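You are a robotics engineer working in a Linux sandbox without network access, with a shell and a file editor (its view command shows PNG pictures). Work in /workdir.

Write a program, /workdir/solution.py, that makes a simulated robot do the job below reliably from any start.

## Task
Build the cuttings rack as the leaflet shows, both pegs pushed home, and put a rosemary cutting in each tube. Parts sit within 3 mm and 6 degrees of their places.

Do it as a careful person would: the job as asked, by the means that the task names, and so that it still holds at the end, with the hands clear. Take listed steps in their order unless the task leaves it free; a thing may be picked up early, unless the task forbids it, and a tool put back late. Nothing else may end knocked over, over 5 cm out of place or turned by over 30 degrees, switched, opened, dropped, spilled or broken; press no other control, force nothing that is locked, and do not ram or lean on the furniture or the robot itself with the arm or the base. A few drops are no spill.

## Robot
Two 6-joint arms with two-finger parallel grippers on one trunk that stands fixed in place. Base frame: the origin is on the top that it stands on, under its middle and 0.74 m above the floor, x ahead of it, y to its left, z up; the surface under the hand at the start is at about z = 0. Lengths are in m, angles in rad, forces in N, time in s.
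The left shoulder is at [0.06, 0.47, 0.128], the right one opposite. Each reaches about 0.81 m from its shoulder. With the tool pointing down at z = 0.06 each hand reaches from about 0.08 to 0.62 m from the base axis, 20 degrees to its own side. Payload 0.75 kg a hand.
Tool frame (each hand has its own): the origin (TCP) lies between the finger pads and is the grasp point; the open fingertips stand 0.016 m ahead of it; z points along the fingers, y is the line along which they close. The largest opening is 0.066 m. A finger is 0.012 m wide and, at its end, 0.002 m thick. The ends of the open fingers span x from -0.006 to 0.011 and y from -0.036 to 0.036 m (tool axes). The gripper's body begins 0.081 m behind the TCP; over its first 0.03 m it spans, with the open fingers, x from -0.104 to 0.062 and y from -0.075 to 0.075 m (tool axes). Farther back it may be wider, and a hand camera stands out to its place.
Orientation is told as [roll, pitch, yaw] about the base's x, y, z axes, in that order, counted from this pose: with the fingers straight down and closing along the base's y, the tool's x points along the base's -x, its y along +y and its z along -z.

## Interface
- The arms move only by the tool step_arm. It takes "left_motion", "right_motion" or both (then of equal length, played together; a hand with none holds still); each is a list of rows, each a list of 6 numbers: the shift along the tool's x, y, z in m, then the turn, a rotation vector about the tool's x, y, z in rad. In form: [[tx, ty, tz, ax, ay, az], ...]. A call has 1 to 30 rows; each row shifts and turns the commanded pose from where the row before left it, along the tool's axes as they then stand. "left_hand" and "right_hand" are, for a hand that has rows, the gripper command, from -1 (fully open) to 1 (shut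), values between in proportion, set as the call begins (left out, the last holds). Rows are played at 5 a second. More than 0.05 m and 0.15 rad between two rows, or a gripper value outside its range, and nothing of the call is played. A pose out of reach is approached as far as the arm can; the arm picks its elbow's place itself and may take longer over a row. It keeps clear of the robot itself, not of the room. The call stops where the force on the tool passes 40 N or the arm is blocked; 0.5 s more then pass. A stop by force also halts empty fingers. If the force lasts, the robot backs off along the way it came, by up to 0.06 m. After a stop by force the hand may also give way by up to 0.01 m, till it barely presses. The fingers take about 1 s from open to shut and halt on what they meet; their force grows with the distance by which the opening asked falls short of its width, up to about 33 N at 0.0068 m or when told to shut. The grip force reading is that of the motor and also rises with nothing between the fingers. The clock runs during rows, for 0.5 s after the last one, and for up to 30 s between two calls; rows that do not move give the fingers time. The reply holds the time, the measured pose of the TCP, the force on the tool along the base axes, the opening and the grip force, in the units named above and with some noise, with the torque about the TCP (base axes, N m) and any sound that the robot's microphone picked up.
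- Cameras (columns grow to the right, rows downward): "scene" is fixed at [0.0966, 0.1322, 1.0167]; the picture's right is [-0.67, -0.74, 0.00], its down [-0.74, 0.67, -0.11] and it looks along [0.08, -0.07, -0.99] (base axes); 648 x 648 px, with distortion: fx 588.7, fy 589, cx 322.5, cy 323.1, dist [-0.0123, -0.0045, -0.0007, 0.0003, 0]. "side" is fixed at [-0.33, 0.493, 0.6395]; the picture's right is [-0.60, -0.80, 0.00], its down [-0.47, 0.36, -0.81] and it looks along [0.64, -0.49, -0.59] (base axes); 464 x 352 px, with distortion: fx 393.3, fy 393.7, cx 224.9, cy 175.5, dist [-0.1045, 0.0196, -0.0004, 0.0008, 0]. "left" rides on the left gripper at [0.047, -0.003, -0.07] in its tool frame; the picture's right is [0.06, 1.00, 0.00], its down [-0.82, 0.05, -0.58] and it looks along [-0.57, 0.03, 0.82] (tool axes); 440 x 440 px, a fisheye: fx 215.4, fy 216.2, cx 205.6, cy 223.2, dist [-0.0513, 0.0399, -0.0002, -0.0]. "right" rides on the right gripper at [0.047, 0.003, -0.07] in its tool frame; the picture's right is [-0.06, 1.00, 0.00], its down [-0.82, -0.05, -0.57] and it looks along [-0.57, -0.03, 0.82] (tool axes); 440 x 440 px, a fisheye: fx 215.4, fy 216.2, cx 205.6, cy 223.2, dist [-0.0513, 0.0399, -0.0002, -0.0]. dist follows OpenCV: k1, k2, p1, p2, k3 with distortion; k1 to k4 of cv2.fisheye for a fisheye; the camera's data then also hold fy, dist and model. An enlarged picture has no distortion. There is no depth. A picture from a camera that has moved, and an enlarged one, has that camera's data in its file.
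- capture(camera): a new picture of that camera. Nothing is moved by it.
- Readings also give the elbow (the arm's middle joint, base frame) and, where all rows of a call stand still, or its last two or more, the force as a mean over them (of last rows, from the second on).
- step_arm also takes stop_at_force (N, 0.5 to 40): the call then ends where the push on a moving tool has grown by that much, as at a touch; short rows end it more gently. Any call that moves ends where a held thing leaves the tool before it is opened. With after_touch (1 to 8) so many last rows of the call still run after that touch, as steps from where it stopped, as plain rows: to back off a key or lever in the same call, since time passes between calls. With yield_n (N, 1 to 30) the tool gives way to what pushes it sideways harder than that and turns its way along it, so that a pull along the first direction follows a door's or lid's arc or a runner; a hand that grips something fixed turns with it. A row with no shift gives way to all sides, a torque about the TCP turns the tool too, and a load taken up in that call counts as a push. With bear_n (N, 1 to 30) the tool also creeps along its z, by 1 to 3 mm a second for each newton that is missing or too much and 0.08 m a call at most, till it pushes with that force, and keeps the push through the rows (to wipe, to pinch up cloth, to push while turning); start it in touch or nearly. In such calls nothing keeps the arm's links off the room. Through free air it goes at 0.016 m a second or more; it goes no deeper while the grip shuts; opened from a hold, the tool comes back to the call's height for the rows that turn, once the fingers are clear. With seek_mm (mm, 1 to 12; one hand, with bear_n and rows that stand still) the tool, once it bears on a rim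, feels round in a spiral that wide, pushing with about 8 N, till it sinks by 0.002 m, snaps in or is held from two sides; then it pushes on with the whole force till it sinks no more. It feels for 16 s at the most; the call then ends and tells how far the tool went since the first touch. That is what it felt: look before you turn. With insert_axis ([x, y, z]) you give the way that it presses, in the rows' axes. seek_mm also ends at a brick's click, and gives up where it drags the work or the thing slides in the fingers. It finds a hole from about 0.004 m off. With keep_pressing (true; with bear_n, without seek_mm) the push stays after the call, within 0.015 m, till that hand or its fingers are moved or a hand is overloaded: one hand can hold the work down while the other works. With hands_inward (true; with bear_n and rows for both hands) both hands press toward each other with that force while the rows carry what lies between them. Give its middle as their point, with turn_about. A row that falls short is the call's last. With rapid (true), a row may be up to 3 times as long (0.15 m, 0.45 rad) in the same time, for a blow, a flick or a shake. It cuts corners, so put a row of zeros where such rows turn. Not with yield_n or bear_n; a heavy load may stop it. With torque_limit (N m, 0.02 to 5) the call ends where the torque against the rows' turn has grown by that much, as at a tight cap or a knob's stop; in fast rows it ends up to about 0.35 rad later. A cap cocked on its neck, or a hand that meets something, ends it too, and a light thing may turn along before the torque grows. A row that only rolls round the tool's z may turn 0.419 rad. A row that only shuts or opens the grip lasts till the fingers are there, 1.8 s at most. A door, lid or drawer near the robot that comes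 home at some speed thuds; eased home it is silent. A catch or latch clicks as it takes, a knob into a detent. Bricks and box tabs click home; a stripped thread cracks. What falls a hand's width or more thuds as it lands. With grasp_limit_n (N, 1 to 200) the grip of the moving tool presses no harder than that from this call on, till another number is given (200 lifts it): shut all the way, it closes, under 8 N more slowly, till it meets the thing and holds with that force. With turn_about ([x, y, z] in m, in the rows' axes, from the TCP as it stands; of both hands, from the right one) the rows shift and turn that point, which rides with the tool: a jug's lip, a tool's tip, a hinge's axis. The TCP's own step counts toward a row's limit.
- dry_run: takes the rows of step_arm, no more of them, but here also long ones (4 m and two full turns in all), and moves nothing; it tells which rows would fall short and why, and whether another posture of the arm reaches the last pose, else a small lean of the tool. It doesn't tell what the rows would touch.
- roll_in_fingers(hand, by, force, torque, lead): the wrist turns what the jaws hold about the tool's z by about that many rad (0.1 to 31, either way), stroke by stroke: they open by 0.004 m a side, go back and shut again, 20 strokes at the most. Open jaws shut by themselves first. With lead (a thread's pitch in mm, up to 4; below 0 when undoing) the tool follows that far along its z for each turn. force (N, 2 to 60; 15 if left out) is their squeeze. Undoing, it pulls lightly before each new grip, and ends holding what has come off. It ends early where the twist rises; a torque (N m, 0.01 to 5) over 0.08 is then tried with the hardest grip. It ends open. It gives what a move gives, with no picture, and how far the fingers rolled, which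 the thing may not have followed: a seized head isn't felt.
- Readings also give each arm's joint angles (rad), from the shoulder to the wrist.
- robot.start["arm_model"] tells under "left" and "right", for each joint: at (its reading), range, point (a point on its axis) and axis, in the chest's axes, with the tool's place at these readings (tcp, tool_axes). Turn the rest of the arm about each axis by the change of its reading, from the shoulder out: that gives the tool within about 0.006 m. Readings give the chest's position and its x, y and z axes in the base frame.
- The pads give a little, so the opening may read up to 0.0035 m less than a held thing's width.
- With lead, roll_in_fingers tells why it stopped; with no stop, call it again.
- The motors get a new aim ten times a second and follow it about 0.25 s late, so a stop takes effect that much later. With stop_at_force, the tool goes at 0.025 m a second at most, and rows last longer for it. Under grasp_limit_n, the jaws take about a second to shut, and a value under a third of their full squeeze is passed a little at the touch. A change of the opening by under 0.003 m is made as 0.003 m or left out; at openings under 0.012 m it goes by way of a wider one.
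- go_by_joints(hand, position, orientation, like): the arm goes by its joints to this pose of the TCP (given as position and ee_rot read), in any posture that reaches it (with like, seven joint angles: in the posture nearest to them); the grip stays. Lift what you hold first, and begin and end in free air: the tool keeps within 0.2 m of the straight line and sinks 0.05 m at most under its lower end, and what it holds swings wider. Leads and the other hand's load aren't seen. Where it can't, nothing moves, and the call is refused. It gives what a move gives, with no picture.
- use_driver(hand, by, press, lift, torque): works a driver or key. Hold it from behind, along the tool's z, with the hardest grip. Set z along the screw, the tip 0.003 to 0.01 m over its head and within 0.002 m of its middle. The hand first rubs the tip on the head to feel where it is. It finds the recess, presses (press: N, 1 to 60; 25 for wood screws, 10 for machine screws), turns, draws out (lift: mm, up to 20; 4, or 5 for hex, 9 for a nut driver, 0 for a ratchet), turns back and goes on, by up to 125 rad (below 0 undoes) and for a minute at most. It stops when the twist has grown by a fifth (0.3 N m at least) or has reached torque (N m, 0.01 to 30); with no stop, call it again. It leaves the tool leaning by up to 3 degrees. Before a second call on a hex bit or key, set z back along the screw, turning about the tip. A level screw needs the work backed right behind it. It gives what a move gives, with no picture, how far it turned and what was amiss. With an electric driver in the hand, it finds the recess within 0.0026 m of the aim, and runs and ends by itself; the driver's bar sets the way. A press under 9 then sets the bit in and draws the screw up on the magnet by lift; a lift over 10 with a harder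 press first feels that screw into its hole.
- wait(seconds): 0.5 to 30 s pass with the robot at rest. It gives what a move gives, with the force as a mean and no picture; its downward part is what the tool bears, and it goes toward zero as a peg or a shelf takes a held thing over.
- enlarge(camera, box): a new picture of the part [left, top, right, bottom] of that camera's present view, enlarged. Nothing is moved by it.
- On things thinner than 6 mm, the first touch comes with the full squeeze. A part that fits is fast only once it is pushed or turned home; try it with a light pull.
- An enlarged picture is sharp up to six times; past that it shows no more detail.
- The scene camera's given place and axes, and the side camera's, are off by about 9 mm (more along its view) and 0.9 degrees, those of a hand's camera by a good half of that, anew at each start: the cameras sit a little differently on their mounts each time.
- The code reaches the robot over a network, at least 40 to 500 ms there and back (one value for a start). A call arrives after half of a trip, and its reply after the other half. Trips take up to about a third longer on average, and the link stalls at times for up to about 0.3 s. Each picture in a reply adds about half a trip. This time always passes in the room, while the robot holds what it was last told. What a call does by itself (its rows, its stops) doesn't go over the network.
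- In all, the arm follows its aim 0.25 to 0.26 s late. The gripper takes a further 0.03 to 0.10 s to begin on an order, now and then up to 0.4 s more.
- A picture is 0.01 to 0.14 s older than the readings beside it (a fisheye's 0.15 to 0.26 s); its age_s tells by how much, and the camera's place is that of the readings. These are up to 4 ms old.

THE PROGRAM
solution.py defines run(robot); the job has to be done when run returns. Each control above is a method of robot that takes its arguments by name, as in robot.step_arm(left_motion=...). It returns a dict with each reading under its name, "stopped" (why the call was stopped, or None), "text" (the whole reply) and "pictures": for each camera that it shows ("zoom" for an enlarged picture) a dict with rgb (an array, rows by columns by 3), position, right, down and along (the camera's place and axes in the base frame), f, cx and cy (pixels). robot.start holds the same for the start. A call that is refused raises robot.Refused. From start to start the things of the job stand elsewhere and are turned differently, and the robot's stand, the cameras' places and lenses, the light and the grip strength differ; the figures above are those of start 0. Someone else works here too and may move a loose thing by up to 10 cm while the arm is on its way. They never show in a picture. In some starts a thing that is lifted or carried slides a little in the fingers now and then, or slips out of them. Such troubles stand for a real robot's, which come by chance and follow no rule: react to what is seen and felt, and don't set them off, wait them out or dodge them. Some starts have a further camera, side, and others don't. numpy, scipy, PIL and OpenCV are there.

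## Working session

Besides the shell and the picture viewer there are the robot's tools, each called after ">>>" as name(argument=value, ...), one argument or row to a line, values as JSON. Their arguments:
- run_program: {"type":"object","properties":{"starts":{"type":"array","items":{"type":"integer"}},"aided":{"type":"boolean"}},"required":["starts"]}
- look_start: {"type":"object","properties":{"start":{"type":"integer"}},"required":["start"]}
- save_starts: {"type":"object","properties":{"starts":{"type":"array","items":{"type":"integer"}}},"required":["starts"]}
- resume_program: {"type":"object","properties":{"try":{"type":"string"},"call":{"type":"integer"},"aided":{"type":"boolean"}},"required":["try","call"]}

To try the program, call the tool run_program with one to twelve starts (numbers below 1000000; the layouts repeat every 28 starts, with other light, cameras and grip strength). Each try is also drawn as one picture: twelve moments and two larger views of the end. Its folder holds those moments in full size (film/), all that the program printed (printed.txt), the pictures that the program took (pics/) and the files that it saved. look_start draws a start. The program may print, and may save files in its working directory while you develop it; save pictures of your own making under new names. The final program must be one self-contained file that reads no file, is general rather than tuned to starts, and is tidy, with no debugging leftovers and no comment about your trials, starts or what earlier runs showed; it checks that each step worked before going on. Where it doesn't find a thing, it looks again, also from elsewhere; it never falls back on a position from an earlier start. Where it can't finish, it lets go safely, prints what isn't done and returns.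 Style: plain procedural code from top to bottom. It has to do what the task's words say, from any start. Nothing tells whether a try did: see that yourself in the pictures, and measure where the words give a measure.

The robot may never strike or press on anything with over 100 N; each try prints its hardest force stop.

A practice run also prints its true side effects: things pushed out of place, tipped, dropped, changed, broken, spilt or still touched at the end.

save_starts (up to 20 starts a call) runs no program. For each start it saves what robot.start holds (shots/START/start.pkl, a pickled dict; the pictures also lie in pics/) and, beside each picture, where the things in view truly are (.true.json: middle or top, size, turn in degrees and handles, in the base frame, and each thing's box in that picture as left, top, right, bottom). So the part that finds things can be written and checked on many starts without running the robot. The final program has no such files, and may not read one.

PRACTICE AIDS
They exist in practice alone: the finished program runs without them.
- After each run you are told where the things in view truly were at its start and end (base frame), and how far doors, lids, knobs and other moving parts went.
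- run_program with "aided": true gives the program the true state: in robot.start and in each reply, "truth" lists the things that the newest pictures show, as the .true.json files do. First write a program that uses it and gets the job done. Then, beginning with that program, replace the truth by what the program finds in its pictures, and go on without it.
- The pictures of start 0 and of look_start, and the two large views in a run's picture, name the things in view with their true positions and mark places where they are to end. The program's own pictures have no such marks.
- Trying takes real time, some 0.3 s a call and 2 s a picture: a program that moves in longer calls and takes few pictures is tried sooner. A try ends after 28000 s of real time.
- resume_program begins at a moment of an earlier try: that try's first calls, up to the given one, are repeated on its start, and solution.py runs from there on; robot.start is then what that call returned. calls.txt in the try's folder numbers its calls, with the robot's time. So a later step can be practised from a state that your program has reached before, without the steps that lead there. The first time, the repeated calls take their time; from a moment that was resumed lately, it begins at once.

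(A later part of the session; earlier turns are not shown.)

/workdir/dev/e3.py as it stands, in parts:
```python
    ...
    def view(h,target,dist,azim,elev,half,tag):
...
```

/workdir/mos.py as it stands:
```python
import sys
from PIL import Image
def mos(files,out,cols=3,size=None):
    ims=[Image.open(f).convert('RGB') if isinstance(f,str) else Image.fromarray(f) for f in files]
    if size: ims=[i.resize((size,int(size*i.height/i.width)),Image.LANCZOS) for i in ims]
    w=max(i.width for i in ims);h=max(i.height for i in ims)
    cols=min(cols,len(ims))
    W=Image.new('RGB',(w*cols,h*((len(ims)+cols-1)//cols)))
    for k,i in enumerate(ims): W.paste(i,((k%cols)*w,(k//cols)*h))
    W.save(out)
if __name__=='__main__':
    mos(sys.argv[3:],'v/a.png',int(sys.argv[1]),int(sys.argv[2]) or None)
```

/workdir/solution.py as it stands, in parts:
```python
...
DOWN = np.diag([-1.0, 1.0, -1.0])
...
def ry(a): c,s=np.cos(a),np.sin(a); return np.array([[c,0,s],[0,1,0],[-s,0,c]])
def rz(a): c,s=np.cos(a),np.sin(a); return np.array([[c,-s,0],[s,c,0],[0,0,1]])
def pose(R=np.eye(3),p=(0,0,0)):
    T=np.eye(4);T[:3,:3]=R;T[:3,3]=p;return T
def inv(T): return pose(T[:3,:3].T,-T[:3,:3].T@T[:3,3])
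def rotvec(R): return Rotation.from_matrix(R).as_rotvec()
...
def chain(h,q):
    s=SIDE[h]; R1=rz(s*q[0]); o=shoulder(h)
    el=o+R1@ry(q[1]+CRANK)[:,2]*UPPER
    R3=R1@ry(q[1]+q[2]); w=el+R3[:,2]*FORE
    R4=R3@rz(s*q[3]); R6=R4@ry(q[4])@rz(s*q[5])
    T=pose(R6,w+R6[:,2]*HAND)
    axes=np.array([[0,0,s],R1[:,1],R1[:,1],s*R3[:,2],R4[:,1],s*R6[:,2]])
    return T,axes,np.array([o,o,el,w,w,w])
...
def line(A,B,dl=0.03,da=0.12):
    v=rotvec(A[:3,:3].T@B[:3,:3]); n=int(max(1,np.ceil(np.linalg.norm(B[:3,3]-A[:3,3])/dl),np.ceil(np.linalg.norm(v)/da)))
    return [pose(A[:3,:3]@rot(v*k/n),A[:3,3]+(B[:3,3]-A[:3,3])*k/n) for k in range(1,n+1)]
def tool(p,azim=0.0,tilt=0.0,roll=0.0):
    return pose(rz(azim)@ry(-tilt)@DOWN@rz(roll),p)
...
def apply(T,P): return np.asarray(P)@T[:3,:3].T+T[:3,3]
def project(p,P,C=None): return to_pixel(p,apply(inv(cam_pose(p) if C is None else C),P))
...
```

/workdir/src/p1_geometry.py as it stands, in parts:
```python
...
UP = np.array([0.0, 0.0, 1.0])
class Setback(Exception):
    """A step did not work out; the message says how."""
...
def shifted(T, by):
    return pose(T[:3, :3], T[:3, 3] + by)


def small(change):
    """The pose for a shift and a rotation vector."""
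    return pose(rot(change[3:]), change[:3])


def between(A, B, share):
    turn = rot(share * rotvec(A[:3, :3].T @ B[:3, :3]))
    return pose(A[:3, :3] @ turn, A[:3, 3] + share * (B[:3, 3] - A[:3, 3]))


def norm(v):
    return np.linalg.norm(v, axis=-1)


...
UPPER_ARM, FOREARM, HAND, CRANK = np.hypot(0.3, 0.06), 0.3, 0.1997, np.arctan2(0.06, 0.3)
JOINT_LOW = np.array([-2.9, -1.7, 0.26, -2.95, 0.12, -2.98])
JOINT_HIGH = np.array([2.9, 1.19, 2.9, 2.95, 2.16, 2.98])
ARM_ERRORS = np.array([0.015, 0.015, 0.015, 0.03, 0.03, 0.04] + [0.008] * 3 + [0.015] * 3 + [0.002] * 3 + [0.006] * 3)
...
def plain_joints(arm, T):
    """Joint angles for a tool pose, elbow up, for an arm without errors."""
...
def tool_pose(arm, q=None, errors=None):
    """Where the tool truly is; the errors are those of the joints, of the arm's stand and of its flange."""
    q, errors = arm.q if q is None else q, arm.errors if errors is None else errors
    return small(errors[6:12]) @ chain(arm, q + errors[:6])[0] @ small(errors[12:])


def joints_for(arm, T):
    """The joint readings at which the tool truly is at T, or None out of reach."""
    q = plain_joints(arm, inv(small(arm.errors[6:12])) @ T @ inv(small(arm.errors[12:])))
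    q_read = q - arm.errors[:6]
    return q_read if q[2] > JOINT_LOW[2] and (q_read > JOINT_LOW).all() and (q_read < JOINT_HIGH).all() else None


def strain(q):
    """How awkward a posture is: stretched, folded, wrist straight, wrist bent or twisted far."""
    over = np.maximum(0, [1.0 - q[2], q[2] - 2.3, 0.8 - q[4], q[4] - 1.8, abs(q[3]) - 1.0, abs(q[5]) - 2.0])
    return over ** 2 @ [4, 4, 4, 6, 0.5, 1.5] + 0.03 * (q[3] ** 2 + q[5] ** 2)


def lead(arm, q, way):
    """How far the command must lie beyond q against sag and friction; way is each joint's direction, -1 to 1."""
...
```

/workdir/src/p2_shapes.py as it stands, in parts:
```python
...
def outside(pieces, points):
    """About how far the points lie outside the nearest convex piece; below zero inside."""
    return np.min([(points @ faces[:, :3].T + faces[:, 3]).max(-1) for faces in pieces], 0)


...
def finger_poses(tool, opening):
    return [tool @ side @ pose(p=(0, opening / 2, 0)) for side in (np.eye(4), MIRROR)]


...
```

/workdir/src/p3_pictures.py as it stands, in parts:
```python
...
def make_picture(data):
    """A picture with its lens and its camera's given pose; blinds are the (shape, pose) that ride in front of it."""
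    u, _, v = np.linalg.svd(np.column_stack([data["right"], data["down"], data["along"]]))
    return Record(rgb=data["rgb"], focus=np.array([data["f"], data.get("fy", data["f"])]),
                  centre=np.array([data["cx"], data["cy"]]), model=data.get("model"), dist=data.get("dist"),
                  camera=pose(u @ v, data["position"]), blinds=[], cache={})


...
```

```bash
cd /workdir/src
cat > p4_motion.py <<'E'
# ---------------------------------------------------------------- keeping clear

WIDEST = 0.066
GRID_LOW, GRID_STEP, GRID_SIZE = np.array([-0.15, -0.75, 0.005]), 0.01, (95, 150, 29)


def standing(job, but=()):
    """The parts whose place on the table or in the rack is known."""
    return [part for part in job.parts if part.state in ("loose", "set") and not any(part is other for other in but)]


def solids(job, but=()):
    return [(part.shape, part.pose) for part in standing(job, but)]


def arm_balls(arm, q, opening, load=None):
    """Balls (x, y, z, radius) that cover the arm; load is a held part's shape and its pose in the tool."""
    tool, (shoulder, _, elbow, wrist, *_) = tool_pose(arm, q), chain(arm, q)[2]
    points = [apply(T, FINGER_POINTS) for T in finger_poses(tool, opening)]
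    if load:
        points.append(apply(tool @ load[1], np.vstack([load[0].points[::12], load[0].corners[::7]])))
    links = np.vstack([np.linspace(shoulder, elbow, 8)[5:], np.linspace(elbow, wrist, 8)[1:-1]])
    return np.vstack([np.insert(np.vstack(points), 3, 0, 1), np.insert(links, 3, 0.035, 1),
                      np.column_stack([apply(tool, GRIPPER_BALLS[:, :3]), GRIPPER_BALLS[:, 3]])])


def gaps(job, balls, but=()):
    """For each ball, its distance from the table, from the known things and from unknown clutter."""
    centres, radii, known = balls[:, :3], balls[:, 3], np.full(len(balls), 0.03)
    fixed = [(MAST, np.eye(4))] + [(ARM_STAND, pose(p=arm.shoulder * [1, 1, 0])) for arm in job.arms]
    for shape, T in solids(job, but) + fixed:
        local = apply(inv(T), centres)
        near = np.maximum(shape.low - local, local - shape.high).max(1) < radii + 0.03
        if near.any():
            known[near] = np.minimum(known[near], outside(shape.solids, local[near]) - radii[near])
    clutter = map_coordinates(job.clutter, ((centres - GRID_LOW) / GRID_STEP).T, order=1, cval=1.0) - radii
    return centres[:, 2] - radii, known, clutter


def path_length(arm, a, b):
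    """How many rows a move takes at full pace."""
    A, B = chain(arm, a)[0], chain(arm, b)[0]
    return max(norm(B[:3, 3] - A[:3, 3]) / 0.036, norm(rotvec(A[:3, :3].T @ B[:3, :3])) / 0.12, np.abs(b - a).max() / 0.12)


def route(job, arm, goal):
    """Joint waypoints to the goal that keep the arm and its load clear, raised where that is needed."""
    rng, best = np.random.default_rng(0), (np.inf, None)
    load = arm.held and (arm.held.shape, arm.in_tool)
    for trial in range(60):
        lifts = [rng.uniform([0, -0.6, -0.35, 0, -0.1, 0], [0, 0, 0.45, 0, 0.3, 0]) * min(1, trial / 15) for _ in "ab"]
        points = [arm.q] + [np.clip(q + lift, JOINT_LOW + 0.1, JOINT_HIGH) for q, lift in zip((arm.q, goal), lifts) if trial]
        legs = [(a, b, path_length(arm, a, b)) for a, b in zip(points, points[1:] + [goal])]
        cost = sum(length for _, _, length in legs)
        if cost < best[0]:
            path = [q for a, b, length in legs for q in np.linspace(a, b, int(2 * length) + 2)[1:]]
            table, known, clutter = gaps(job, np.vstack([arm_balls(arm, q, arm.opening, load) for q in path]))
            known, clutter = (gap.reshape(len(path), -1).min(1) for gap in (np.minimum(table, known), clutter))
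            cost += 3e5 * (np.maximum(0, 0.022 - known) ** 2).sum() + 3e4 * (np.maximum(0, 0.02 - clutter) ** 2).sum()
            best = min(best, (cost, points[1:] + [goal]), key=lambda option: option[0])
            if cost < 1.3 * path_length(arm, arm.q, goal) + 4:
                break
    return best[1]


# ---------------------------------------------------------------- moving

def read_pose(reply, arm):
    turn = Rotation.from_euler("xyz", reply[arm.name + "_ee_rot"]).as_matrix()
    return pose(turn @ DOWN, reply[arm.name + "_position"])


def note(job, reply):
    """Takes over the readings of a reply. The tool's pose is read more finely than the joints are."""
    for arm in job.arms:
        coarse, fine = np.delete(reply[arm.name + "_joint angles"], 2), plain_joints(arm, read_pose(reply, arm))
        arm.q = fine if np.abs(fine - coarse).max() < 0.1 else coarse
        arm.opening = reply[arm.name + "_opening"]
    return reply


def make_arm(start, name, side):
    arm = Record(name=name, side=side, shoulder=np.array([0.06, -0.47 * side, 0.128]), errors=np.zeros(18),
                 way=np.zeros(6), bias=np.zeros(6), held=None, in_tool=None, parked=False)
    arm.q = arm.aim = arm.command = plain_joints(arm, read_pose(start, arm))
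    arm.opening = start[name + "_opening"]
    arm.mount = inv(read_pose(start, arm)) @ make_picture(start["pictures"][name]).camera
    return arm


def timed(arm, waypoints, pace):
    """One set of joint angles for each row along the waypoints, easing in and out."""
    fine = np.vstack([waypoints[:1]] + [np.linspace(a, b, 5)[1:] for a, b in zip(waypoints, waypoints[1:])])
    marks = np.cumsum([0] + [path_length(arm, a, b) + 1e-9 for a, b in zip(fine, fine[1:])])
    count = int(marks[-1] / pace) + 3
    speed = np.minimum(np.minimum(np.arange(count) + 0.7, np.arange(count)[::-1] + 0.4) / 2, 1)
    at = np.cumsum([0, *speed]) / speed.sum() * marks[-1]
    return np.column_stack([np.interp(at, marks, column) for column in fine.T])


def rows_to(arm, command):
    """The rows that take the arm's command to new joint angles."""
    count = int(path_length(arm, arm.command, command) / 1.2) + 1
    poses = [chain(arm, q)[0] for q in np.linspace(arm.command, command, count + 1)]
    arm.command = command
    return [[*step[:3, 3].tolist(), *rotvec(step[:3, :3]).tolist()] for step in map(np.matmul, map(inv, poses), poses[1:])]


def play(job, arm, rows, **options):
    for first in range(0, len(rows), 30):
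        reply = note(job, job.robot.step_arm(**{arm.name + "_motion": rows[first:first + 30]}, **options))
        if reply["stopped"]:
            arm.aim, arm.command, arm.way, arm.bias = arm.q, arm.q, np.zeros(6), np.zeros(6)
            raise Setback(f"the {arm.name} arm was stopped: {reply['stopped']}")


def drive(job, arm, waypoints, pace=1.0, touching=False, **options):
    """Moves along joint waypoints. In free air, what the arm last fell short by is made up for."""
    if not touching:
        arm.aim, arm.bias = arm.q, np.clip(arm.command - arm.q - lead(arm, arm.q, arm.way), -0.05, 0.05)
    path, rows = timed(arm, [arm.aim, *waypoints], pace), []
    for q, ahead in zip(path, [*path[1:], path[-1]]):
        arm.way = np.clip(arm.way + (ahead - q) / 0.0012, -1, 1)
        rows += rows_to(arm, q + lead(arm, q, arm.way) + arm.bias)
    arm.aim, arm.parked = path[-1], False
    play(job, arm, rows, **options)


def straight(arm, A, B):
    """Joint waypoints along the straight line from tool pose A to B."""
    count = int(norm(B[:3, 3] - A[:3, 3]) / 0.015 + norm(rotvec(A[:3, :3].T @ B[:3, :3])) / 0.15) + 1
    waypoints = [joints_for(arm, between(A, B, (k + 1) / count)) for k in range(count)]
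    if any(q is None or np.abs(q - last).max() > 1 for q, last in zip(waypoints, [arm.q, *waypoints])):
        raise Setback(f"the {arm.name} arm cannot follow a straight line there")
    return waypoints


def slide(job, arm, T, pace=0.4, touching=False, **options):
    """Moves the tool in a straight line."""
    drive(job, arm, straight(arm, tool_pose(arm, arm.aim if touching else arm.q), T), pace, touching, **options)


def settle(job, arm, T, point=(0, 0, 0), within=0.0008):
    """Brings the tool to T and corrects it until the point, given in the tool's frame, is where it should be."""
    for _ in range(6):
        slide(job, arm, T)
        now = tool_pose(arm)
        miss, turn = norm(apply(now, point) - apply(T, point)), norm(rotvec(now[:3, :3].T @ T[:3, :3]))
        if miss < within and turn < 8 * within:
            return
    if miss > 0.005:
        raise Setback(f"something holds the {arm.name} arm up")


def set_fingers(job, arm, opening, **options):
    play(job, arm, [[0.0] * 6], **{arm.name + "_hand": float(1 - 2 * min(opening, WIDEST) / WIDEST)}, **options)


def park(job, arm):
    """Takes the arm out to its own side, clear of the work and of the scene camera's view."""
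    if not arm.parked:
        aside = pose(rz(-0.6 * arm.side) @ DOWN, (0.25, -0.6 * arm.side, 0.32))
        drive(job, arm, route(job, arm, plain_joints(arm, aside)))
        arm.parked = True


def travel(job, arm, q):
    """Takes the arm to a posture through free air, once the other arm is out of the way."""
    for other in job.arms:
        if other is not arm:
            park(job, other)
    drive(job, arm, route(job, arm, q))


E
cat > p5_looking.py <<'E'
# ---------------------------------------------------------------- taking pictures

def hand_picture(job, arm, around=None, radius=0.0):
    """A picture from the hand, whole or enlarged around a point, with the camera's calibrated pose."""
    if around is None:
        pic = make_picture(note(job, job.robot.capture(camera=arm.name))["pictures"][arm.name])
    else:
        lens = Record(**{**vars(job.lenses[arm.name]), "camera": tool_pose(arm) @ arm.mount})
        half = float(np.clip(radius * lens.focus[0] / norm(around - lens.camera[:3, 3]), 40, 140))
        middle = np.clip(project(lens, around), half, np.array(lens.rgb.shape[1::-1]) - half)
        box = [int(v) for v in (*(middle - half), *(middle + half))]
        pic = make_picture(note(job, job.robot.enlarge(camera=arm.name, box=box))["pictures"]["zoom"])
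    pic.camera = tool_pose(arm) @ arm.mount
    pic.blinds = [(FINGER_SHAPE, T) for T in finger_poses(inv(arm.mount), arm.opening - 0.001)]
    return pic


def scene_picture(job):
    """The scene camera's view with both arms aside, joined from four enlarged pictures."""
    for arm in job.arms:
        park(job, arm)
    lens = job.lenses["scene"]
    height, width = lens.rgb.shape[:2]
    whole = Record(rgb=np.zeros((2 * height, 2 * width, 3), np.float32), focus=2 * lens.focus, centre=2 * lens.centre,
                   model=None, dist=None, camera=lens.camera, blinds=[], cache={})
    weights = np.zeros_like(whole.rgb[..., :1]) + 1e-6
    for left, top in ((0, 0), (0.47, 0), (0, 0.47), (0.47, 0.47)):
        box = [int(v) for v in (left * width, top * height, (left + 0.53) * width, (top + 0.53) * height)]
        tile = make_picture(note(job, job.robot.enlarge(camera="scene", box=box))["pictures"]["zoom"])
        scale = whole.focus / tile.focus
        warp = np.column_stack([np.diag(scale), whole.centre - scale * tile.centre])
        fade = np.outer(*(np.minimum(np.arange(n), np.arange(n)[::-1]) for n in tile.rgb.shape[:2])).astype(np.float32)
        fade = cv2.warpAffine(fade, warp, (2 * width, 2 * height))[..., None]
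        whole.rgb += fade * cv2.warpAffine(tile.rgb, warp, (2 * width, 2 * height), flags=cv2.INTER_CUBIC,
                                           borderMode=cv2.BORDER_REPLICATE)
        weights += fade
    whole.rgb = (whole.rgb / weights).round().astype(np.uint8)
    return whole


# ---------------------------------------------------------------- calibrating

def camera_slope(arm, q):
    """How the tool's pose, in its own frame, changes with each of the arm's errors."""
    back = inv(tool_pose(arm, q))
    changes = [back @ tool_pose(arm, q, arm.errors + change) for change in 1e-4 * np.eye(18)]
    return np.array([[*T[:3, 3], *rotvec(T[:3, :3])] for T in changes]).T / 1e-4


POSE_NOISE = np.diag([0.0004] * 3 + [0.0012] * 3) ** 2


def calibration_postures(job, arm, count, rng):
    """Postures that look at the base from above and that together tell the most about the arm's errors."""
    options = []
    for _ in range(3000):
        turn = rz(arm.side * rng.uniform(-0.3, 1.9)) @ ry(-rng.uniform(-0.1, 1.1)) @ DOWN @ rz(rng.uniform(-np.pi, np.pi))
        target = job.base.pose[:3, 3] + [rng.uniform(0, 0.08), -arm.side * rng.uniform(0, 0.2), 0]
        T = pose(turn, target - turn @ [-0.1, 0, 1] * rng.uniform(0.2, 0.34))
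        q = joints_for(arm, T)
        if q is not None and strain(q) < 0.8 and T[2, 3] > 0.2 and len(options) < 80:
            _, known, clutter = gaps(job, arm_balls(arm, q, WIDEST))
            if known.min() > 0.029 and T[0, 3] < 0.4:
                options.append((q, camera_slope(arm, q)))
    spread, chosen = np.diag(ARM_ERRORS ** 2), []
    for _ in range(min(count, len(options))):
        gains = [np.linalg.slogdet(J @ spread @ J.T + POSE_NOISE)[1] for _, J in options]
        q, J = options.pop(int(np.argmax(gains)))
        spread = spread - spread @ J.T @ np.linalg.solve(J @ spread @ J.T + POSE_NOISE, J @ spread)
        chosen.append(q)
    ordered = [arm.q]
    while chosen:
        ordered.append(chosen.pop(int(np.argmin([path_length(arm, ordered[-1], q) for q in chosen]))))
    return ordered[1:]


E
cat > ../dev/rec.py <<'E'


# ---- development recorder (not part of the final program)
import pickle, time, traceback
class Recorder:
    def __init__(s, robot): s.r=robot; s.start=robot.start; s.Refused=robot.Refused; s.log=[]; s.truth=robot.start.get('truth')
    def __getattr__(s, name):
        def call(**kw):
            r=getattr(s.r,name)(**kw); s.log.append((name,kw,dict(r))); s.time=r.get('time'); s.last=r
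            if r.get('truth') and r.get('pictures'): s.truth=r['truth']
            return r
        return call
    def mark(s, *what): s.log.append(('mark',what,None))
    def dump(s): pickle.dump((dict(s.start),s.log),open('log.pkl','wb'))
E
cat > ../dev/e5.py <<'E'
def run(robot):
    robot=Recorder(robot); t0=time.time(); S=robot.start
    job=Record(robot=robot,arms=[make_arm(S,'left',-1),make_arm(S,'right',1)],parts=[],clutter=np.ones(GRID_SIZE),lenses={k:make_picture(v) for k,v in S['pictures'].items()})
    try:
        for arm in job.arms: slide(job,arm,shifted(tool_pose(arm),0.08*UP),1.0)
        pic=scene_picture(job); robot.capture(camera='scene')
        b=[t for t in robot.truth if 'base' in t['name']][0]
        job.base=Record(kind='base',shape=SHAPES['base'],pose=pose(rz(np.radians(b['yaw'])),[*b['centre'][:2],0]),state='set'); job.parts.append(job.base)
        for arm in job.arms:
            err=[]
            for k,q in enumerate(calibration_postures(job,arm,8,np.random.default_rng(0))):
                travel(job,arm,q); e0=norm((tool_pose(arm)-tool_pose(arm,q))[:3,3]); n=len(robot.log)
                if k in(2,5):
                    settle(job,arm,tool_pose(arm,q)); err.append((round(e0*1000,1),len(robot.log)-n,round(norm((tool_pose(arm)-tool_pose(arm,q))[:3,3])*1000,1)))
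                hand_picture(job,arm)
                if k==0: hand_picture(job,arm,tool_pose(arm)[:3,3],0.045)
            print(arm.name,[tuple(map(float,e)) for e in err])
        park(job,arm)
    except Exception: traceback.print_exc()
    robot.dump(); print('t',robot.time,round(time.time()-t0))
E
cd ..; cat src/p[1-5]*.py dev/rec.py dev/e5.py > solution.py; python3 -c "
import time;t=time.time();import solution;print(time.time()-t)"
```

```text
0.8069195747375488
```

>>> run_program(
  starts=[0,1],
  aided=true,
)

```text
start 0: the program ran to its end; ended at 2 s after 1 calls; force stops 0; side effects: none; picture: runs/009_start0/film.png
truly, at the start (base frame, m): slate base middle [0.192, 0.134, 0.012], turned 54.0 degrees; oak rail middle [0.386, 0.122, 0.008], turned -89.0 degrees; oak upright middle [0.376, 0.315, 0.081], turned -90.0 degrees; walnut peg middle [0.264, 0.321, 0.05], turned -86.0 degrees; clear tube middle [0.226, 0.375, 0.067], turned -90.0 degrees; clear tube middle [0.286, 0.375, 0.067], turned -90.0 degrees; clear tube middle [0.346, 0.375, 0.067], turned -90.0 degrees; clear tube middle [0.406, 0.375, 0.067], turned -90.0 degrees; oak upright middle [0.376, -0.115, 0.091], turned -90.0 degrees; walnut peg middle [0.273, -0.132, 0.06], turned -75.0 degrees; corked cutting middle [0.272, -0.07, 0.014], turned -105.0 degrees; corked cutting middle [0.466, -0.162, 0.015], turned -158.0 degrees; corked cutting middle [0.371, -0.224, 0.015], turned 76.0 degrees; corked cutting middle [0.089, -0.241, 0.015], turned -172.0 degrees; rack leaflet middle [0.598, 0.116, 0.133], turned -85.0 degrees; water tank middle [0.399, -0.305, 0.05], turned -90.0 degrees
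truly, at the end (base frame, m): slate base middle [0.192, 0.134, 0.012], turned 54.0 degrees; oak rail middle [0.386, 0.122, 0.008], turned -89.0 degrees; oak upright middle [0.376, 0.315, 0.081], turned -90.0 degrees; walnut peg middle [0.264, 0.321, 0.05], turned -86.0 degrees; clear tube middle [0.226, 0.375, 0.067], turned -90.0 degrees; clear tube middle [0.286, 0.375, 0.067], turned -90.0 degrees; clear tube middle [0.346, 0.375, 0.067], turned -90.0 degrees; clear tube middle [0.406, 0.375, 0.067], turned -90.0 degrees; oak upright middle [0.376, -0.115, 0.091], turned -90.0 degrees; walnut peg middle [0.273, -0.132, 0.06], turned -75.0 degrees; corked cutting middle [0.272, -0.07, 0.014], turned -105.0 degrees; corked cutting middle [0.466, -0.162, 0.015], turned -158.0 degrees; corked cutting middle [0.371, -0.224, 0.015], turned 76.0 degrees; corked cutting middle [0.089, -0.241, 0.015], turned -172.0 degrees; rack leaflet middle [0.598, 0.116, 0.133], turned -85.0 degrees; water tank middle [0.399, -0.305, 0.05], turned -90.0 degrees
Traceback (most recent call last):
  File "solution.py", line 738, in run
    for arm in job.arms: slide(job,arm,shifted(tool_pose(arm),0.08*UP),1.0)
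                         ~~~~~^^^^^^^^^^^^^^^^^^^^^^^^^^^^^^^^^^^^^^^^^^^^^
  File "solution.py", line 609, in slide
    drive(job, arm, straight(arm, tool_pose(arm, arm.aim if touching else arm.q), T), pace, touching, **options)
                    ~~~~~~~~^^^^^^^^^^^^^^^^^^^^^^^^^^^^^^^^^^^^^^^^^^^^^^^^^^^^^^^^
  File "solution.py", line 603, in straight
    raise Setback(f"the {arm.name} arm cannot follow a straight line there")
<run_path>.Setback: the right arm cannot follow a straight line there
t 1.9 2

start 1: the program ran to its end; ended at 10 s after 5 calls; force stops 0; side effects: none; picture: runs/009_start1/film.png
truly, at the start (base frame, m): slate base middle [0.275, 0.048, 0.012], turned 98.0 degrees; oak rail middle [0.121, 0.065, 0.008], turned -82.0 degrees; oak upright middle [0.326, 0.265, 0.081], turned -90.0 degrees; walnut peg middle [0.205, 0.269, 0.05], turned -86.0 degrees; clear tube middle [0.176, 0.325, 0.067], turned -90.0 degrees; clear tube middle [0.236, 0.325, 0.067], turned -90.0 degrees; clear tube middle [0.296, 0.325, 0.067], turned -90.0 degrees; clear tube middle [0.356, 0.325, 0.067], turned -90.0 degrees; oak upright middle [0.326, -0.165, 0.091], turned -90.0 degrees; walnut peg middle [0.221, -0.182, 0.06], turned -89.0 degrees; corked cutting middle [0.313, -0.267, 0.014], turned -79.0 degrees; corked cutting middle [0.029, -0.15, 0.015], turned 85.0 degrees; corked cutting middle [0.123, -0.297, 0.015], turned 106.0 degrees; corked cutting middle [0.112, -0.211, 0.015], turned 163.0 degrees; tank strainer middle [0.384, -0.445, 0.016], turned -90.0 degrees; tank lid middle [0.389, -0.535, 0.015], turned -90.0 degrees
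truly, at the end (base frame, m): slate base middle [0.275, 0.048, 0.012], turned 98.0 degrees; oak rail middle [0.121, 0.065, 0.008], turned -82.0 degrees; oak upright middle [0.326, 0.265, 0.081], turned -90.0 degrees; walnut peg middle [0.205, 0.269, 0.05], turned -86.0 degrees; clear tube middle [0.176, 0.325, 0.067], turned -90.0 degrees; clear tube middle [0.236, 0.325, 0.067], turned -90.0 degrees; clear tube middle [0.296, 0.325, 0.067], turned -90.0 degrees; clear tube middle [0.356, 0.325, 0.067], turned -90.0 degrees; oak upright middle [0.326, -0.165, 0.091], turned -90.0 degrees; walnut peg middle [0.221, -0.182, 0.06], turned -89.0 degrees; corked cutting middle [0.313, -0.267, 0.014], turned -79.0 degrees; corked cutting middle [0.029, -0.15, 0.015], turned 85.0 degrees; corked cutting middle [0.123, -0.297, 0.015], turned 106.0 degrees; corked cutting middle [0.112, -0.211, 0.015], turned 163.0 degrees; waterer base middle [0.259, -0.7, 0.022], turned -90.0 degrees; pipe cross middle [0.234, -0.465, 0.021], turned -90.0 degrees
Traceback (most recent call last):
  File "solution.py", line 739, in run
    pic=scene_picture(job); robot.capture(camera='scene')
  File "solution.py", line 672, in scene_picture
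    tile = make_picture(note(job, job.robot.enlarge(camera="scene", box=box))["pictures"]["zoom"])
                        ~~~~^^^^^^^^^^^^^^^^^^^^^^^^^^^^^^^^^^^^^^^^^^^^^^^^^
  File "solution.py", line 545, in note
    coarse, fine = np.delete(reply[arm.name + "_joint angles"], 2), plain_joints(arm, read_pose(reply, arm))
                             ~~~~~^^^^^^^^^^^^^^^^^^^^^^^^^^^^
KeyError: 'left_joint angles'
t None 12
```

```bash
cd /workdir; python3 -c "
import pickle
S,L=pickle.load(open('runs/009_start1/log.pkl','rb'))
print(L[-1][2].keys(), L[-1][2]['text']); print(L[-2][2]['text'])"; tail -3 runs/008_start13/calls.txt; grep -m2 capture runs/008_start13/calls.txt;  cat runs/009_start1/calls.txt | cut -c1-150
```

```text
dict_keys(['stopped', 'text', '1.88 times; it has an f, cx and cy of its own', 'truth', 'pictures']) 1.88 times; it has an f, cx and cy of its own
time: 9.9
left_position: [0.2485, 0.6026, 0.3165]
left_ee_rot: [-0.019, 0.016, 0.6]
left_force: [2.7, 2.4, 3.0]
left_wrist_torque: [0.04, -0.08, 0.0]
left_opening: 0.0659
left_grip_force: 0.0
left_joint angles: [-0.628, -0.37, 0.0, 1.648, 0.019, 1.883, -0.023]
left_elbow: [0.0169, 0.4388, 0.4289]
right_position: [0.25, -0.6011, 0.3187]
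right_ee_rot: [0.005, 0.014, -0.604]
right_force: [4.3, -2.2, 2.3]
right_wrist_torque: [-0.11, -0.1, 0.0]
right_opening: 0.0659
right_grip_force: 0.1
right_joint angles: [-0.609, -0.37, 0.0, 1.639, 0.007, 1.887, -0.005]
right_elbow: [0.017, -0.44, 0.4289]
right joints allow a turn about the tool's z of: [2.967, -2.967]
chest position: [-0.0001, 0.0001, 0.128]
chest axes: [[1.0, 0.0, 0.0], [0.0, 1.0, 0.0], [0.0, 0.0, 1.0]]
92 199.1 s capture
93 199.3 s enlarge
94 199.6 s enlarge
5 8.7 s capture
8 10.9 s capture
1 1.8 s step_arm
2 3.6 s step_arm
3 7.5 s step_arm
4 9.9 s step_arm
5 10.0 s enlarge
```

```bash
cd /workdir; python3 - <<'E'
import re
p='src/p5_looking.py'; s=open(p).read()
s=s.replace('note(job, job.robot.capture(camera=arm.name))','job.robot.capture(camera=arm.name)').replace('note(job, job.robot.enlarge(camera=arm.name, box=box))','job.robot.enlarge(camera=arm.name, box=box)').replace('note(job, job.robot.enlarge(camera="scene", box=box))','job.robot.enlarge(camera="scene", box=box)')
open(p,'w').write(s)
p='src/p1_geometry.py'; s=open(p).read()
s=s.replace("[-2.9, -1.7, 0.26, -2.95, 0.12, -2.98]","[-2.9, -1.7, 0.26, -2.9, 0.12, -2.92]").replace("[2.9, 1.19, 2.9, 2.95, 2.16, 2.98]","[2.9, 1.12, 2.9, 2.9, 2.09, 2.92]")
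open(p,'w').write(s)
p='dev/e5.py'; s=open(p).read()
s=s.replace("        for arm in job.arms: slide(job,arm,shifted(tool_pose(arm),0.08*UP),1.0)\n","        job.clutter[:]=(GRID_LOW[2]+GRID_STEP*np.arange(GRID_SIZE[2]))-0.15\n")
open(p,'w').write(s)
p='dev/rec.py'; s=open(p).read()
s=s.replace("s.time=r.get('time')","s.time=r.get('time',getattr(s,'__dict__').get('time'))")
open(p,'w').write(s)
E
cat src/p[1-5]*.py dev/rec.py dev/e5.py > solution.py
```

```text
(no output)
```

>>> run_program(
  starts=[0,1],
  aided=true,
)

```text
start 0: the program ran to its end; ended at 124 s after 59 calls; force stops 0; side effects: none; picture: runs/010_start0/film.png
truly, at the start (base frame, m): slate base middle [0.192, 0.134, 0.012], turned 54.0 degrees; oak rail middle [0.386, 0.122, 0.008], turned -89.0 degrees; oak upright middle [0.376, 0.315, 0.081], turned -90.0 degrees; walnut peg middle [0.264, 0.321, 0.05], turned -86.0 degrees; clear tube middle [0.226, 0.375, 0.067], turned -90.0 degrees; clear tube middle [0.286, 0.375, 0.067], turned -90.0 degrees; clear tube middle [0.346, 0.375, 0.067], turned -90.0 degrees; clear tube middle [0.406, 0.375, 0.067], turned -90.0 degrees; oak upright middle [0.376, -0.115, 0.091], turned -90.0 degrees; walnut peg middle [0.273, -0.132, 0.06], turned -75.0 degrees; corked cutting middle [0.272, -0.07, 0.014], turned -105.0 degrees; corked cutting middle [0.466, -0.162, 0.015], turned -158.0 degrees; corked cutting middle [0.371, -0.224, 0.015], turned 76.0 degrees; corked cutting middle [0.089, -0.241, 0.015], turned -172.0 degrees; rack leaflet middle [0.598, 0.116, 0.133], turned -85.0 degrees; water tank middle [0.399, -0.305, 0.05], turned -90.0 degrees
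truly, at the end (base frame, m): slate base middle [0.192, 0.134, 0.012], turned 54.0 degrees; oak rail middle [0.386, 0.122, 0.008], turned -89.0 degrees; oak upright middle [0.376, 0.315, 0.081], turned -90.0 degrees; walnut peg middle [0.264, 0.321, 0.05], turned -86.0 degrees; clear tube middle [0.226, 0.375, 0.067], turned -90.0 degrees; clear tube middle [0.286, 0.375, 0.067], turned -90.0 degrees; clear tube middle [0.346, 0.375, 0.067], turned -90.0 degrees; clear tube middle [0.406, 0.375, 0.067], turned -90.0 degrees; oak upright middle [0.376, -0.115, 0.091], turned -90.0 degrees; walnut peg middle [0.273, -0.132, 0.06], turned -75.0 degrees; corked cutting middle [0.272, -0.07, 0.014], turned -105.0 degrees; corked cutting middle [0.466, -0.162, 0.015], turned -158.0 degrees; corked cutting middle [0.371, -0.224, 0.015], turned 76.0 degrees; corked cutting middle [0.089, -0.241, 0.015], turned -172.0 degrees; waterer base middle [0.309, -0.65, 0.022], turned -90.0 degrees; pipe cross middle [0.284, -0.415, 0.021], turned -90.0 degrees
left [(5.1, 1.0, 0.5), (2.5, 1.0, 0.4)]
right [(1.7, 6.0, 0.8), (2.1, 6.0, 2.5)]
t 124.1 126

start 1: the program ran to its end; ended at 114 s after 62 calls; force stops 0; side effects: none; picture: runs/010_start1/film.png
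truly, at the start (base frame, m): slate base middle [0.275, 0.048, 0.012], turned 98.0 degrees; oak rail middle [0.121, 0.065, 0.008], turned -82.0 degrees; oak upright middle [0.326, 0.265, 0.081], turned -90.0 degrees; walnut peg middle [0.205, 0.269, 0.05], turned -86.0 degrees; clear tube middle [0.176, 0.325, 0.067], turned -90.0 degrees; clear tube middle [0.236, 0.325, 0.067], turned -90.0 degrees; clear tube middle [0.296, 0.325, 0.067], turned -90.0 degrees; clear tube middle [0.356, 0.325, 0.067], turned -90.0 degrees; oak upright middle [0.326, -0.165, 0.091], turned -90.0 degrees; walnut peg middle [0.221, -0.182, 0.06], turned -89.0 degrees; corked cutting middle [0.313, -0.267, 0.014], turned -79.0 degrees; corked cutting middle [0.029, -0.15, 0.015], turned 85.0 degrees; corked cutting middle [0.123, -0.297, 0.015], turned 106.0 degrees; corked cutting middle [0.112, -0.211, 0.015], turned 163.0 degrees; tank strainer middle [0.384, -0.445, 0.016], turned -90.0 degrees; tank lid middle [0.389, -0.535, 0.015], turned -90.0 degrees
truly, at the end (base frame, m): slate base middle [0.275, 0.048, 0.012], turned 98.0 degrees; oak rail middle [0.121, 0.065, 0.008], turned -82.0 degrees; oak upright middle [0.326, 0.265, 0.081], turned -90.0 degrees; walnut peg middle [0.205, 0.269, 0.05], turned -86.0 degrees; clear tube middle [0.176, 0.325, 0.067], turned -90.0 degrees; clear tube middle [0.236, 0.325, 0.067], turned -90.0 degrees; clear tube middle [0.296, 0.325, 0.067], turned -90.0 degrees; clear tube middle [0.356, 0.325, 0.067], turned -90.0 degrees; oak upright middle [0.326, -0.165, 0.091], turned -90.0 degrees; walnut peg middle [0.221, -0.182, 0.06], turned -89.0 degrees; corked cutting middle [0.313, -0.267, 0.014], turned -79.0 degrees; corked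 cutting middle [0.029, -0.15, 0.015], turned 85.0 degrees; corked cutting middle [0.123, -0.297, 0.015], turned 106.0 degrees; corked cutting middle [0.112, -0.211, 0.015], turned 163.0 degrees; waterer base middle [0.259, -0.7, 0.022], turned -90.0 degrees; pipe cross middle [0.234, -0.465, 0.021], turned -90.0 degrees
left [(4.6, 6.0, 2.6), (3.1, 1.0, 0.3)]
right [(1.3, 6.0, 0.9), (9.5, 6.0, 1.7)]
t 113.7 121
```

```bash
cd /workdir; cat > lib.py <<'E'
import sys,glob,pickle,time; sys.path.insert(0,'/workdir')
for f in sorted(glob.glob('/workdir/src/p*.py')): exec(compile(open(f).read(),f,'exec'))
from mos import mos
np.set_printoptions(precision=3,suppress=True,linewidth=200)
def load(d):
    return pickle.load(open(f'/workdir/runs/{d}/log.pkl','rb'))
E
cat > b9.py <<'E'
from lib import *
np.set_printoptions(precision=1,floatmode='fixed',sign=' ')
for d in sys.argv[1:]:
    S,L=load(d); arms={n:make_arm(S,n,s) for n,s in(('left',-1),('right',1))}
    C={n:read_pose(S,a) for n,a in arms.items()}; prev={}
    for name,kw,r in L:
        if name!='step_arm': continue
        for n,a in arms.items():
            if n+'_motion' in kw:
                c0=plain_joints(a,C[n])
                for row in kw[n+'_motion']: C[n]=C[n]@small(np.array(row))
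                c=plain_joints(a,C[n]); q=plain_joints(a,read_pose(r,a))
                if len(kw[n+'_motion'])<6: print(n[0],len(kw[n+'_motion']),'dcmd',(c-c0)*1000,'dq',(q-prev[n])*1000,'e',(c-q-lead(a,q,0))*1000)
                else: print(n[0],'big',q,'e',(c-q-lead(a,q,0))*1000,(lead(a,q,1)-lead(a,q,0))*1000)
                prev[n]=q
E
python3 b9.py 010_start1 | tail -42
```

```text
l big [-0.6 -0.4  1.7  0.0  1.9 -0.0] e [ 21.5  -6.4   1.7 -20.7  11.2  19.0] [  2.9  12.4   6.5   3.4   4.8   3.4]
r big [-0.6 -0.4  1.6  0.0  1.9 -0.0] e [ 5.8 -8.3 -2.5 -9.1  2.3  8.3] [  2.9  12.4   6.4   3.4   4.8   3.4]
l big [-0.7 -0.5  2.3  0.8  1.8  0.2] e [ 12.6  -9.5   1.1  -7.0 -11.2  23.9] [  2.9  10.8   5.6   3.4   4.8   3.4]
l big [ 0.1 -0.2  1.7  0.6  1.6  2.0] e [ 16.6  25.5 -12.8 -18.0  -3.6  19.6] [  2.9  14.3   6.8   3.4   4.8   3.4]
l big [ 1.2  0.3  1.0 -0.2  1.8  1.6] e [ -4.1  31.4 -10.5   8.5   8.2  -9.0] [  2.9  18.0   6.5   3.4   4.8   3.4]
l 4 dcmd [-26.5   2.3  12.9  33.3   2.1 -21.8] dq [-18.2   5.5  -5.2  25.8   7.9 -23.2] e [-12.3  28.3   7.6  15.8   2.4  -7.6]
l 4 dcmd [ -2.5 -39.1   9.3   0.5 -15.3   5.3] dq [-3.4 -5.6  4.5  3.4 -7.0 -0.4] e [-11.4  -5.3  12.4  12.8  -5.9  -1.8]
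l 4 dcmd [ 3.3 38.3  2.7 -9.8  6.5  4.7] dq [-1.6  4.5 18.4 -5.0 -3.7  2.7] e [-6.6 28.6 -3.2  8.1  4.3  0.2]
l 4 dcmd [  6.0 -33.1 -28.6   8.1   9.4  -3.2] dq [  3.3  -0.6 -22.4   1.4   9.3   0.8] e [-3.8 -3.9 -9.5 14.7  4.5 -3.8]
l 4 dcmd [ -2.5  -6.4  19.6   1.5 -13.9  -6.1] dq [ 1.0 -6.8  0.0  0.2 -4.5 -2.8] e [-7.3 -3.6 10.0 16.0 -4.9 -7.1]
l 4 dcmd [-5.7 41.1  6.7  0.4  1.3  4.5] dq [-1.7  8.8  8.0  3.6 -6.0 -0.3] e [-11.4  29.0   8.8  12.8   2.4  -2.3]
l big [ 1.7 -0.7  2.3 -0.6  1.4  1.1] e [-18.6  -0.8   8.3  17.6 -12.2 -21.2] [  2.9  10.3   7.3   3.4   4.8   3.4]
l big [ 2.2 -0.6  2.4 -0.7  1.7  0.8] e [-11.0   7.1   4.4  12.8  -5.1 -22.6] [ 2.9  9.8  6.1  3.4  4.8  3.4]
l big [ 1.7 -0.0  1.8 -0.7  1.5 -1.3] e [-13.5  21.0  -9.0  16.3  -7.8 -13.7] [  2.9  15.6   6.5   3.4   4.8   3.4]
l 4 dcmd [ 9.1  8.1 -0.8 10.2 16.5 15.8] dq [ 1.7  9.1 -3.2  6.3  9.7  8.4] e [-6.1 20.2 -6.7 20.2 -1.1 -6.3]
l big [ 0.9  0.5  0.8  0.1  1.9 -2.3] e [-7.0 28.7  0.8  6.5  0.5 -3.3] [  2.9  19.5   6.3   3.4   4.8   3.4]
l big [ 0.4 -0.7  2.4  0.6  1.0 -1.8] e [ 2.0 -2.1 16.2 -3.1 -7.5 13.7] [  2.9  11.1   7.7   3.4   4.8   3.4]
l big [-0.6 -0.4  1.7  0.0  1.9 -0.0] e [ 18.3  10.8  -6.0 -23.4   2.5  24.0] [  2.9  12.4   6.5   3.4   4.8   3.4]
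r big [ 0.6 -0.0  1.7  0.3  1.3 -1.0] e [  1.9  26.7   7.9  14.2  -0.4 -10.8] [  2.9  16.0   7.0   3.4   4.8   3.4]
r big [ 1.0  0.5  0.6  0.1  2.0 -0.6] e [-2.2 23.8 -2.2 13.4  6.4  4.4] [  2.9  18.9   6.0   3.4   4.8   3.4]
r big [ 1.3  0.5  0.8 -0.3  1.7 -1.6] e [-2.8 26.2  6.5 12.1 -4.8 -3.8] [  2.9  20.2   6.8   3.4   4.8   3.4]
r 4 dcmd [ -1.9   1.1 -17.8  -1.3  -1.5  -1.3] dq [  0.6  10.5 -16.0  -3.2   1.3  -2.2] e [-5.2 16.9  4.7 14.0 -7.5 -3.0]
r 4 dcmd [ -3.8 -49.9  25.5   7.2  -2.8   3.1] dq [ -0.2 -16.7  27.6  -1.5  -9.4   3.1] e [ -8.8 -16.5   2.7  22.7  -0.9  -2.9]
r 4 dcmd [ -2.8  47.6 -29.4   4.9  16.2  -4.6] dq [-0.3  0.2 -6.1  3.0  3.2 -2.4] e [-11.3  30.9 -20.7  24.6  12.2  -5.1]
r 4 dcmd [-0.7  7.0 -9.6  0.4  3.5  0.4] dq [ -1.2  15.5 -27.4   1.0  15.9  -1.9] e [-10.8  22.6  -3.0  23.9  -0.3  -2.7]
r 4 dcmd [  1.9 -48.9  31.3  -2.5 -22.0   7.7] dq [-1.2 -1.2  6.4  3.8 -7.8 -0.3] e [ -7.7 -25.2  22.0  17.6 -14.5   5.3]
r 4 dcmd [ 6.1 -7.2 11.4 -9.5 -4.6  3.1] dq [ 1.7 -9.5 18.0 -6.8 -8.7  2.5] e [ -3.3 -23.0  15.4  15.1 -10.4   5.9]
r big [ 2.1 -0.3  2.2 -0.8  1.5  0.6] e [ -6.8   8.8  -0.0  14.0 -10.7  -8.5] [  2.9  12.8   6.0   3.4   4.8   3.4]
r big [ 1.8 -0.9  2.5 -0.7  1.1  2.4] e [-25.5  -9.2   5.1  29.6 -19.2 -15.8] [ 2.9  9.2  7.9  3.4  4.8  3.4]
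r big [ 0.7  0.1  1.3  0.3  1.5  2.2] e [-14.4  25.5  -1.5  17.7   7.8  -6.3] [  2.9  17.0   7.4   3.4   4.8   3.4]
r 4 dcmd [ 16.9   8.5  23.4 -18.7  17.4  23.2] dq [  7.7   5.4  15.3 -13.1  13.3  21.2] e [-5.2 28.6  6.5 12.2 11.9 -4.3]
r 4 dcmd [  3.4   3.1 -21.4   4.9   4.1 -11.6] dq [  2.4   6.7 -14.9   0.7   8.9  -0.9] e [ -4.2  25.2   0.1  16.4   7.1 -15.0]
r 4 dcmd [  1.0 -37.6  22.9   2.2 -14.4  -3.9] dq [ 2.5 -2.6 10.8  1.7 -6.2 -7.7] e [ -5.7  -9.8  12.2  16.9  -1.1 -11.3]
r 4 dcmd [ -5.2  -0.9 -17.2  -4.4   6.7  10.5] dq [-2.5 -4.0 -6.5 -0.3  1.3  3.9] e [-8.4 -6.8  1.5 12.8  4.3 -4.7]
r 4 dcmd [ 3.4 37.1 18.7 -2.9  0.3 -0.7] dq [ 0.0  4.7  5.7 -0.9  0.8 -1.6] e [-5.0 25.7 14.4 10.9  3.7 -3.8]
r 4 dcmd [  2.2 -24.1 -12.7   0.2  -3.9   1.9] dq [ 0.5  0.0  0.7 -1.5 -2.8  1.3] e [-3.2  1.6  1.0 12.5  2.6 -3.2]
r big [ 1.2  0.5  0.8 -0.3  1.7  2.5] e [-3.1 24.3 -2.1 17.1  1.8  1.0] [  2.9  20.3   6.9   3.4   4.8   3.4]
r big [-0.3 -0.5  2.3  1.0  1.4  2.2] e [-2.0 -3.6  7.4 -1.3 -3.2  3.8] [  2.9  11.6   6.5   3.4   4.8   3.4]
r big [-0.6 -0.4  1.6  0.0  1.9 -0.0] e [ 10.3  22.6 -10.3 -15.5  10.7   5.8] [  2.9  12.3   6.5   3.4   4.8   3.4]
```

```bash
cd /workdir; cat > dev/e6.py <<'E'
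def sync(job,arm,q):
    T=chain(arm,q)[0]
    r=job.robot.go_by_joints(hand=arm.name,position=T[:3,3].tolist(),orientation=Rotation.from_matrix(T[:3,:3]@DOWN).as_euler('xyz').tolist())
    note(job,r); arm.command=arm.aim=q; arm.way=np.zeros(6)
def drive2(job,arm,waypoints,pace,tail,flip,dead):
    arm.aim, arm.bias = arm.q, arm.command - arm.q - lead(arm, arm.q, arm.way*flip)
    path, rows = timed(arm, [arm.aim, *waypoints], pace), []
    moving=np.abs(path-path[0]).max(0)>dead
    for q, ahead in zip(path, [*path[1:], path[-1]]):
        arm.way = np.clip(arm.way + moving*(ahead - q) / 0.0012, -1, 1)
        rows += rows_to(arm, q + lead(arm, q, arm.way*flip) + arm.bias)
    play(job,arm,rows+[[0.0]*6]*tail)
def run(robot):
    robot=Recorder(robot); t0=time.time(); S=robot.start
    job=Record(robot=robot,arms=[make_arm(S,'left',-1),make_arm(S,'right',1)],parts=[],clutter=np.ones(GRID_SIZE))
    job.clutter[:]=(GRID_LOW[2]+GRID_STEP*np.arange(GRID_SIZE[2]))-0.15
    rng=np.random.default_rng(int(S['left_position'][0]*1e4)); out=[]
    for arm in job.arms:
        sync(job,arm,plain_joints(arm,pose(rz(-0.6 * arm.side) @ DOWN, (0.25, -0.6 * arm.side, 0.32)))); arm.parked=True
    for arm in job.arms:
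        k=0
        while k<12:
            a=arm.side*rng.uniform(0.7,1.25); rad=rng.uniform(0.3,0.68); tilt=rng.choice([0,0,0.4,0.8])
            T=pose(rz(a+rng.uniform(-0.5,0.5))@ry(-tilt)@DOWN@rz(rng.uniform(-1.5,1.5)*(tilt==0)),arm.shoulder*[1,1,0]+[rad*np.cos(a),rad*np.sin(a),0.19])
            q=joints_for(arm,shifted(T,0.04*UP))
            if q is None or strain(q)>0.7 or not 0.15<T[0,3]<0.35: continue
            mode=k%3; k+=1; tail,flip,dead=[(0,1,0),(2,0.8,0.003),(3,1,0.004)][mode]
            travel(job,arm,q); tip=apply(inv(T),T[:3,3]-0.1*UP); E=[]
            def err(G): E.append((apply(tool_pose(arm),tip)-apply(G,tip))*1000)
            err(shifted(T,0.04*UP))
            for h in (0.02,0.009,0.003,0.003,0.003,0.003):
                G=shifted(T,h*UP); drive2(job,arm,straight(arm,tool_pose(arm),G),0.25,tail,flip,dead); err(G)
            note(job,robot.wait(seconds=1.5)); err(G)
            out.append((mode,q,np.array(E)))
    pickle.dump(out,open('out.pkl','wb')); robot.dump(); print('t',robot.time,round(time.time()-t0))
E
cat src/p[1-5]*.py dev/rec.py dev/e6.py > solution.py
```

```text
(no output)
```

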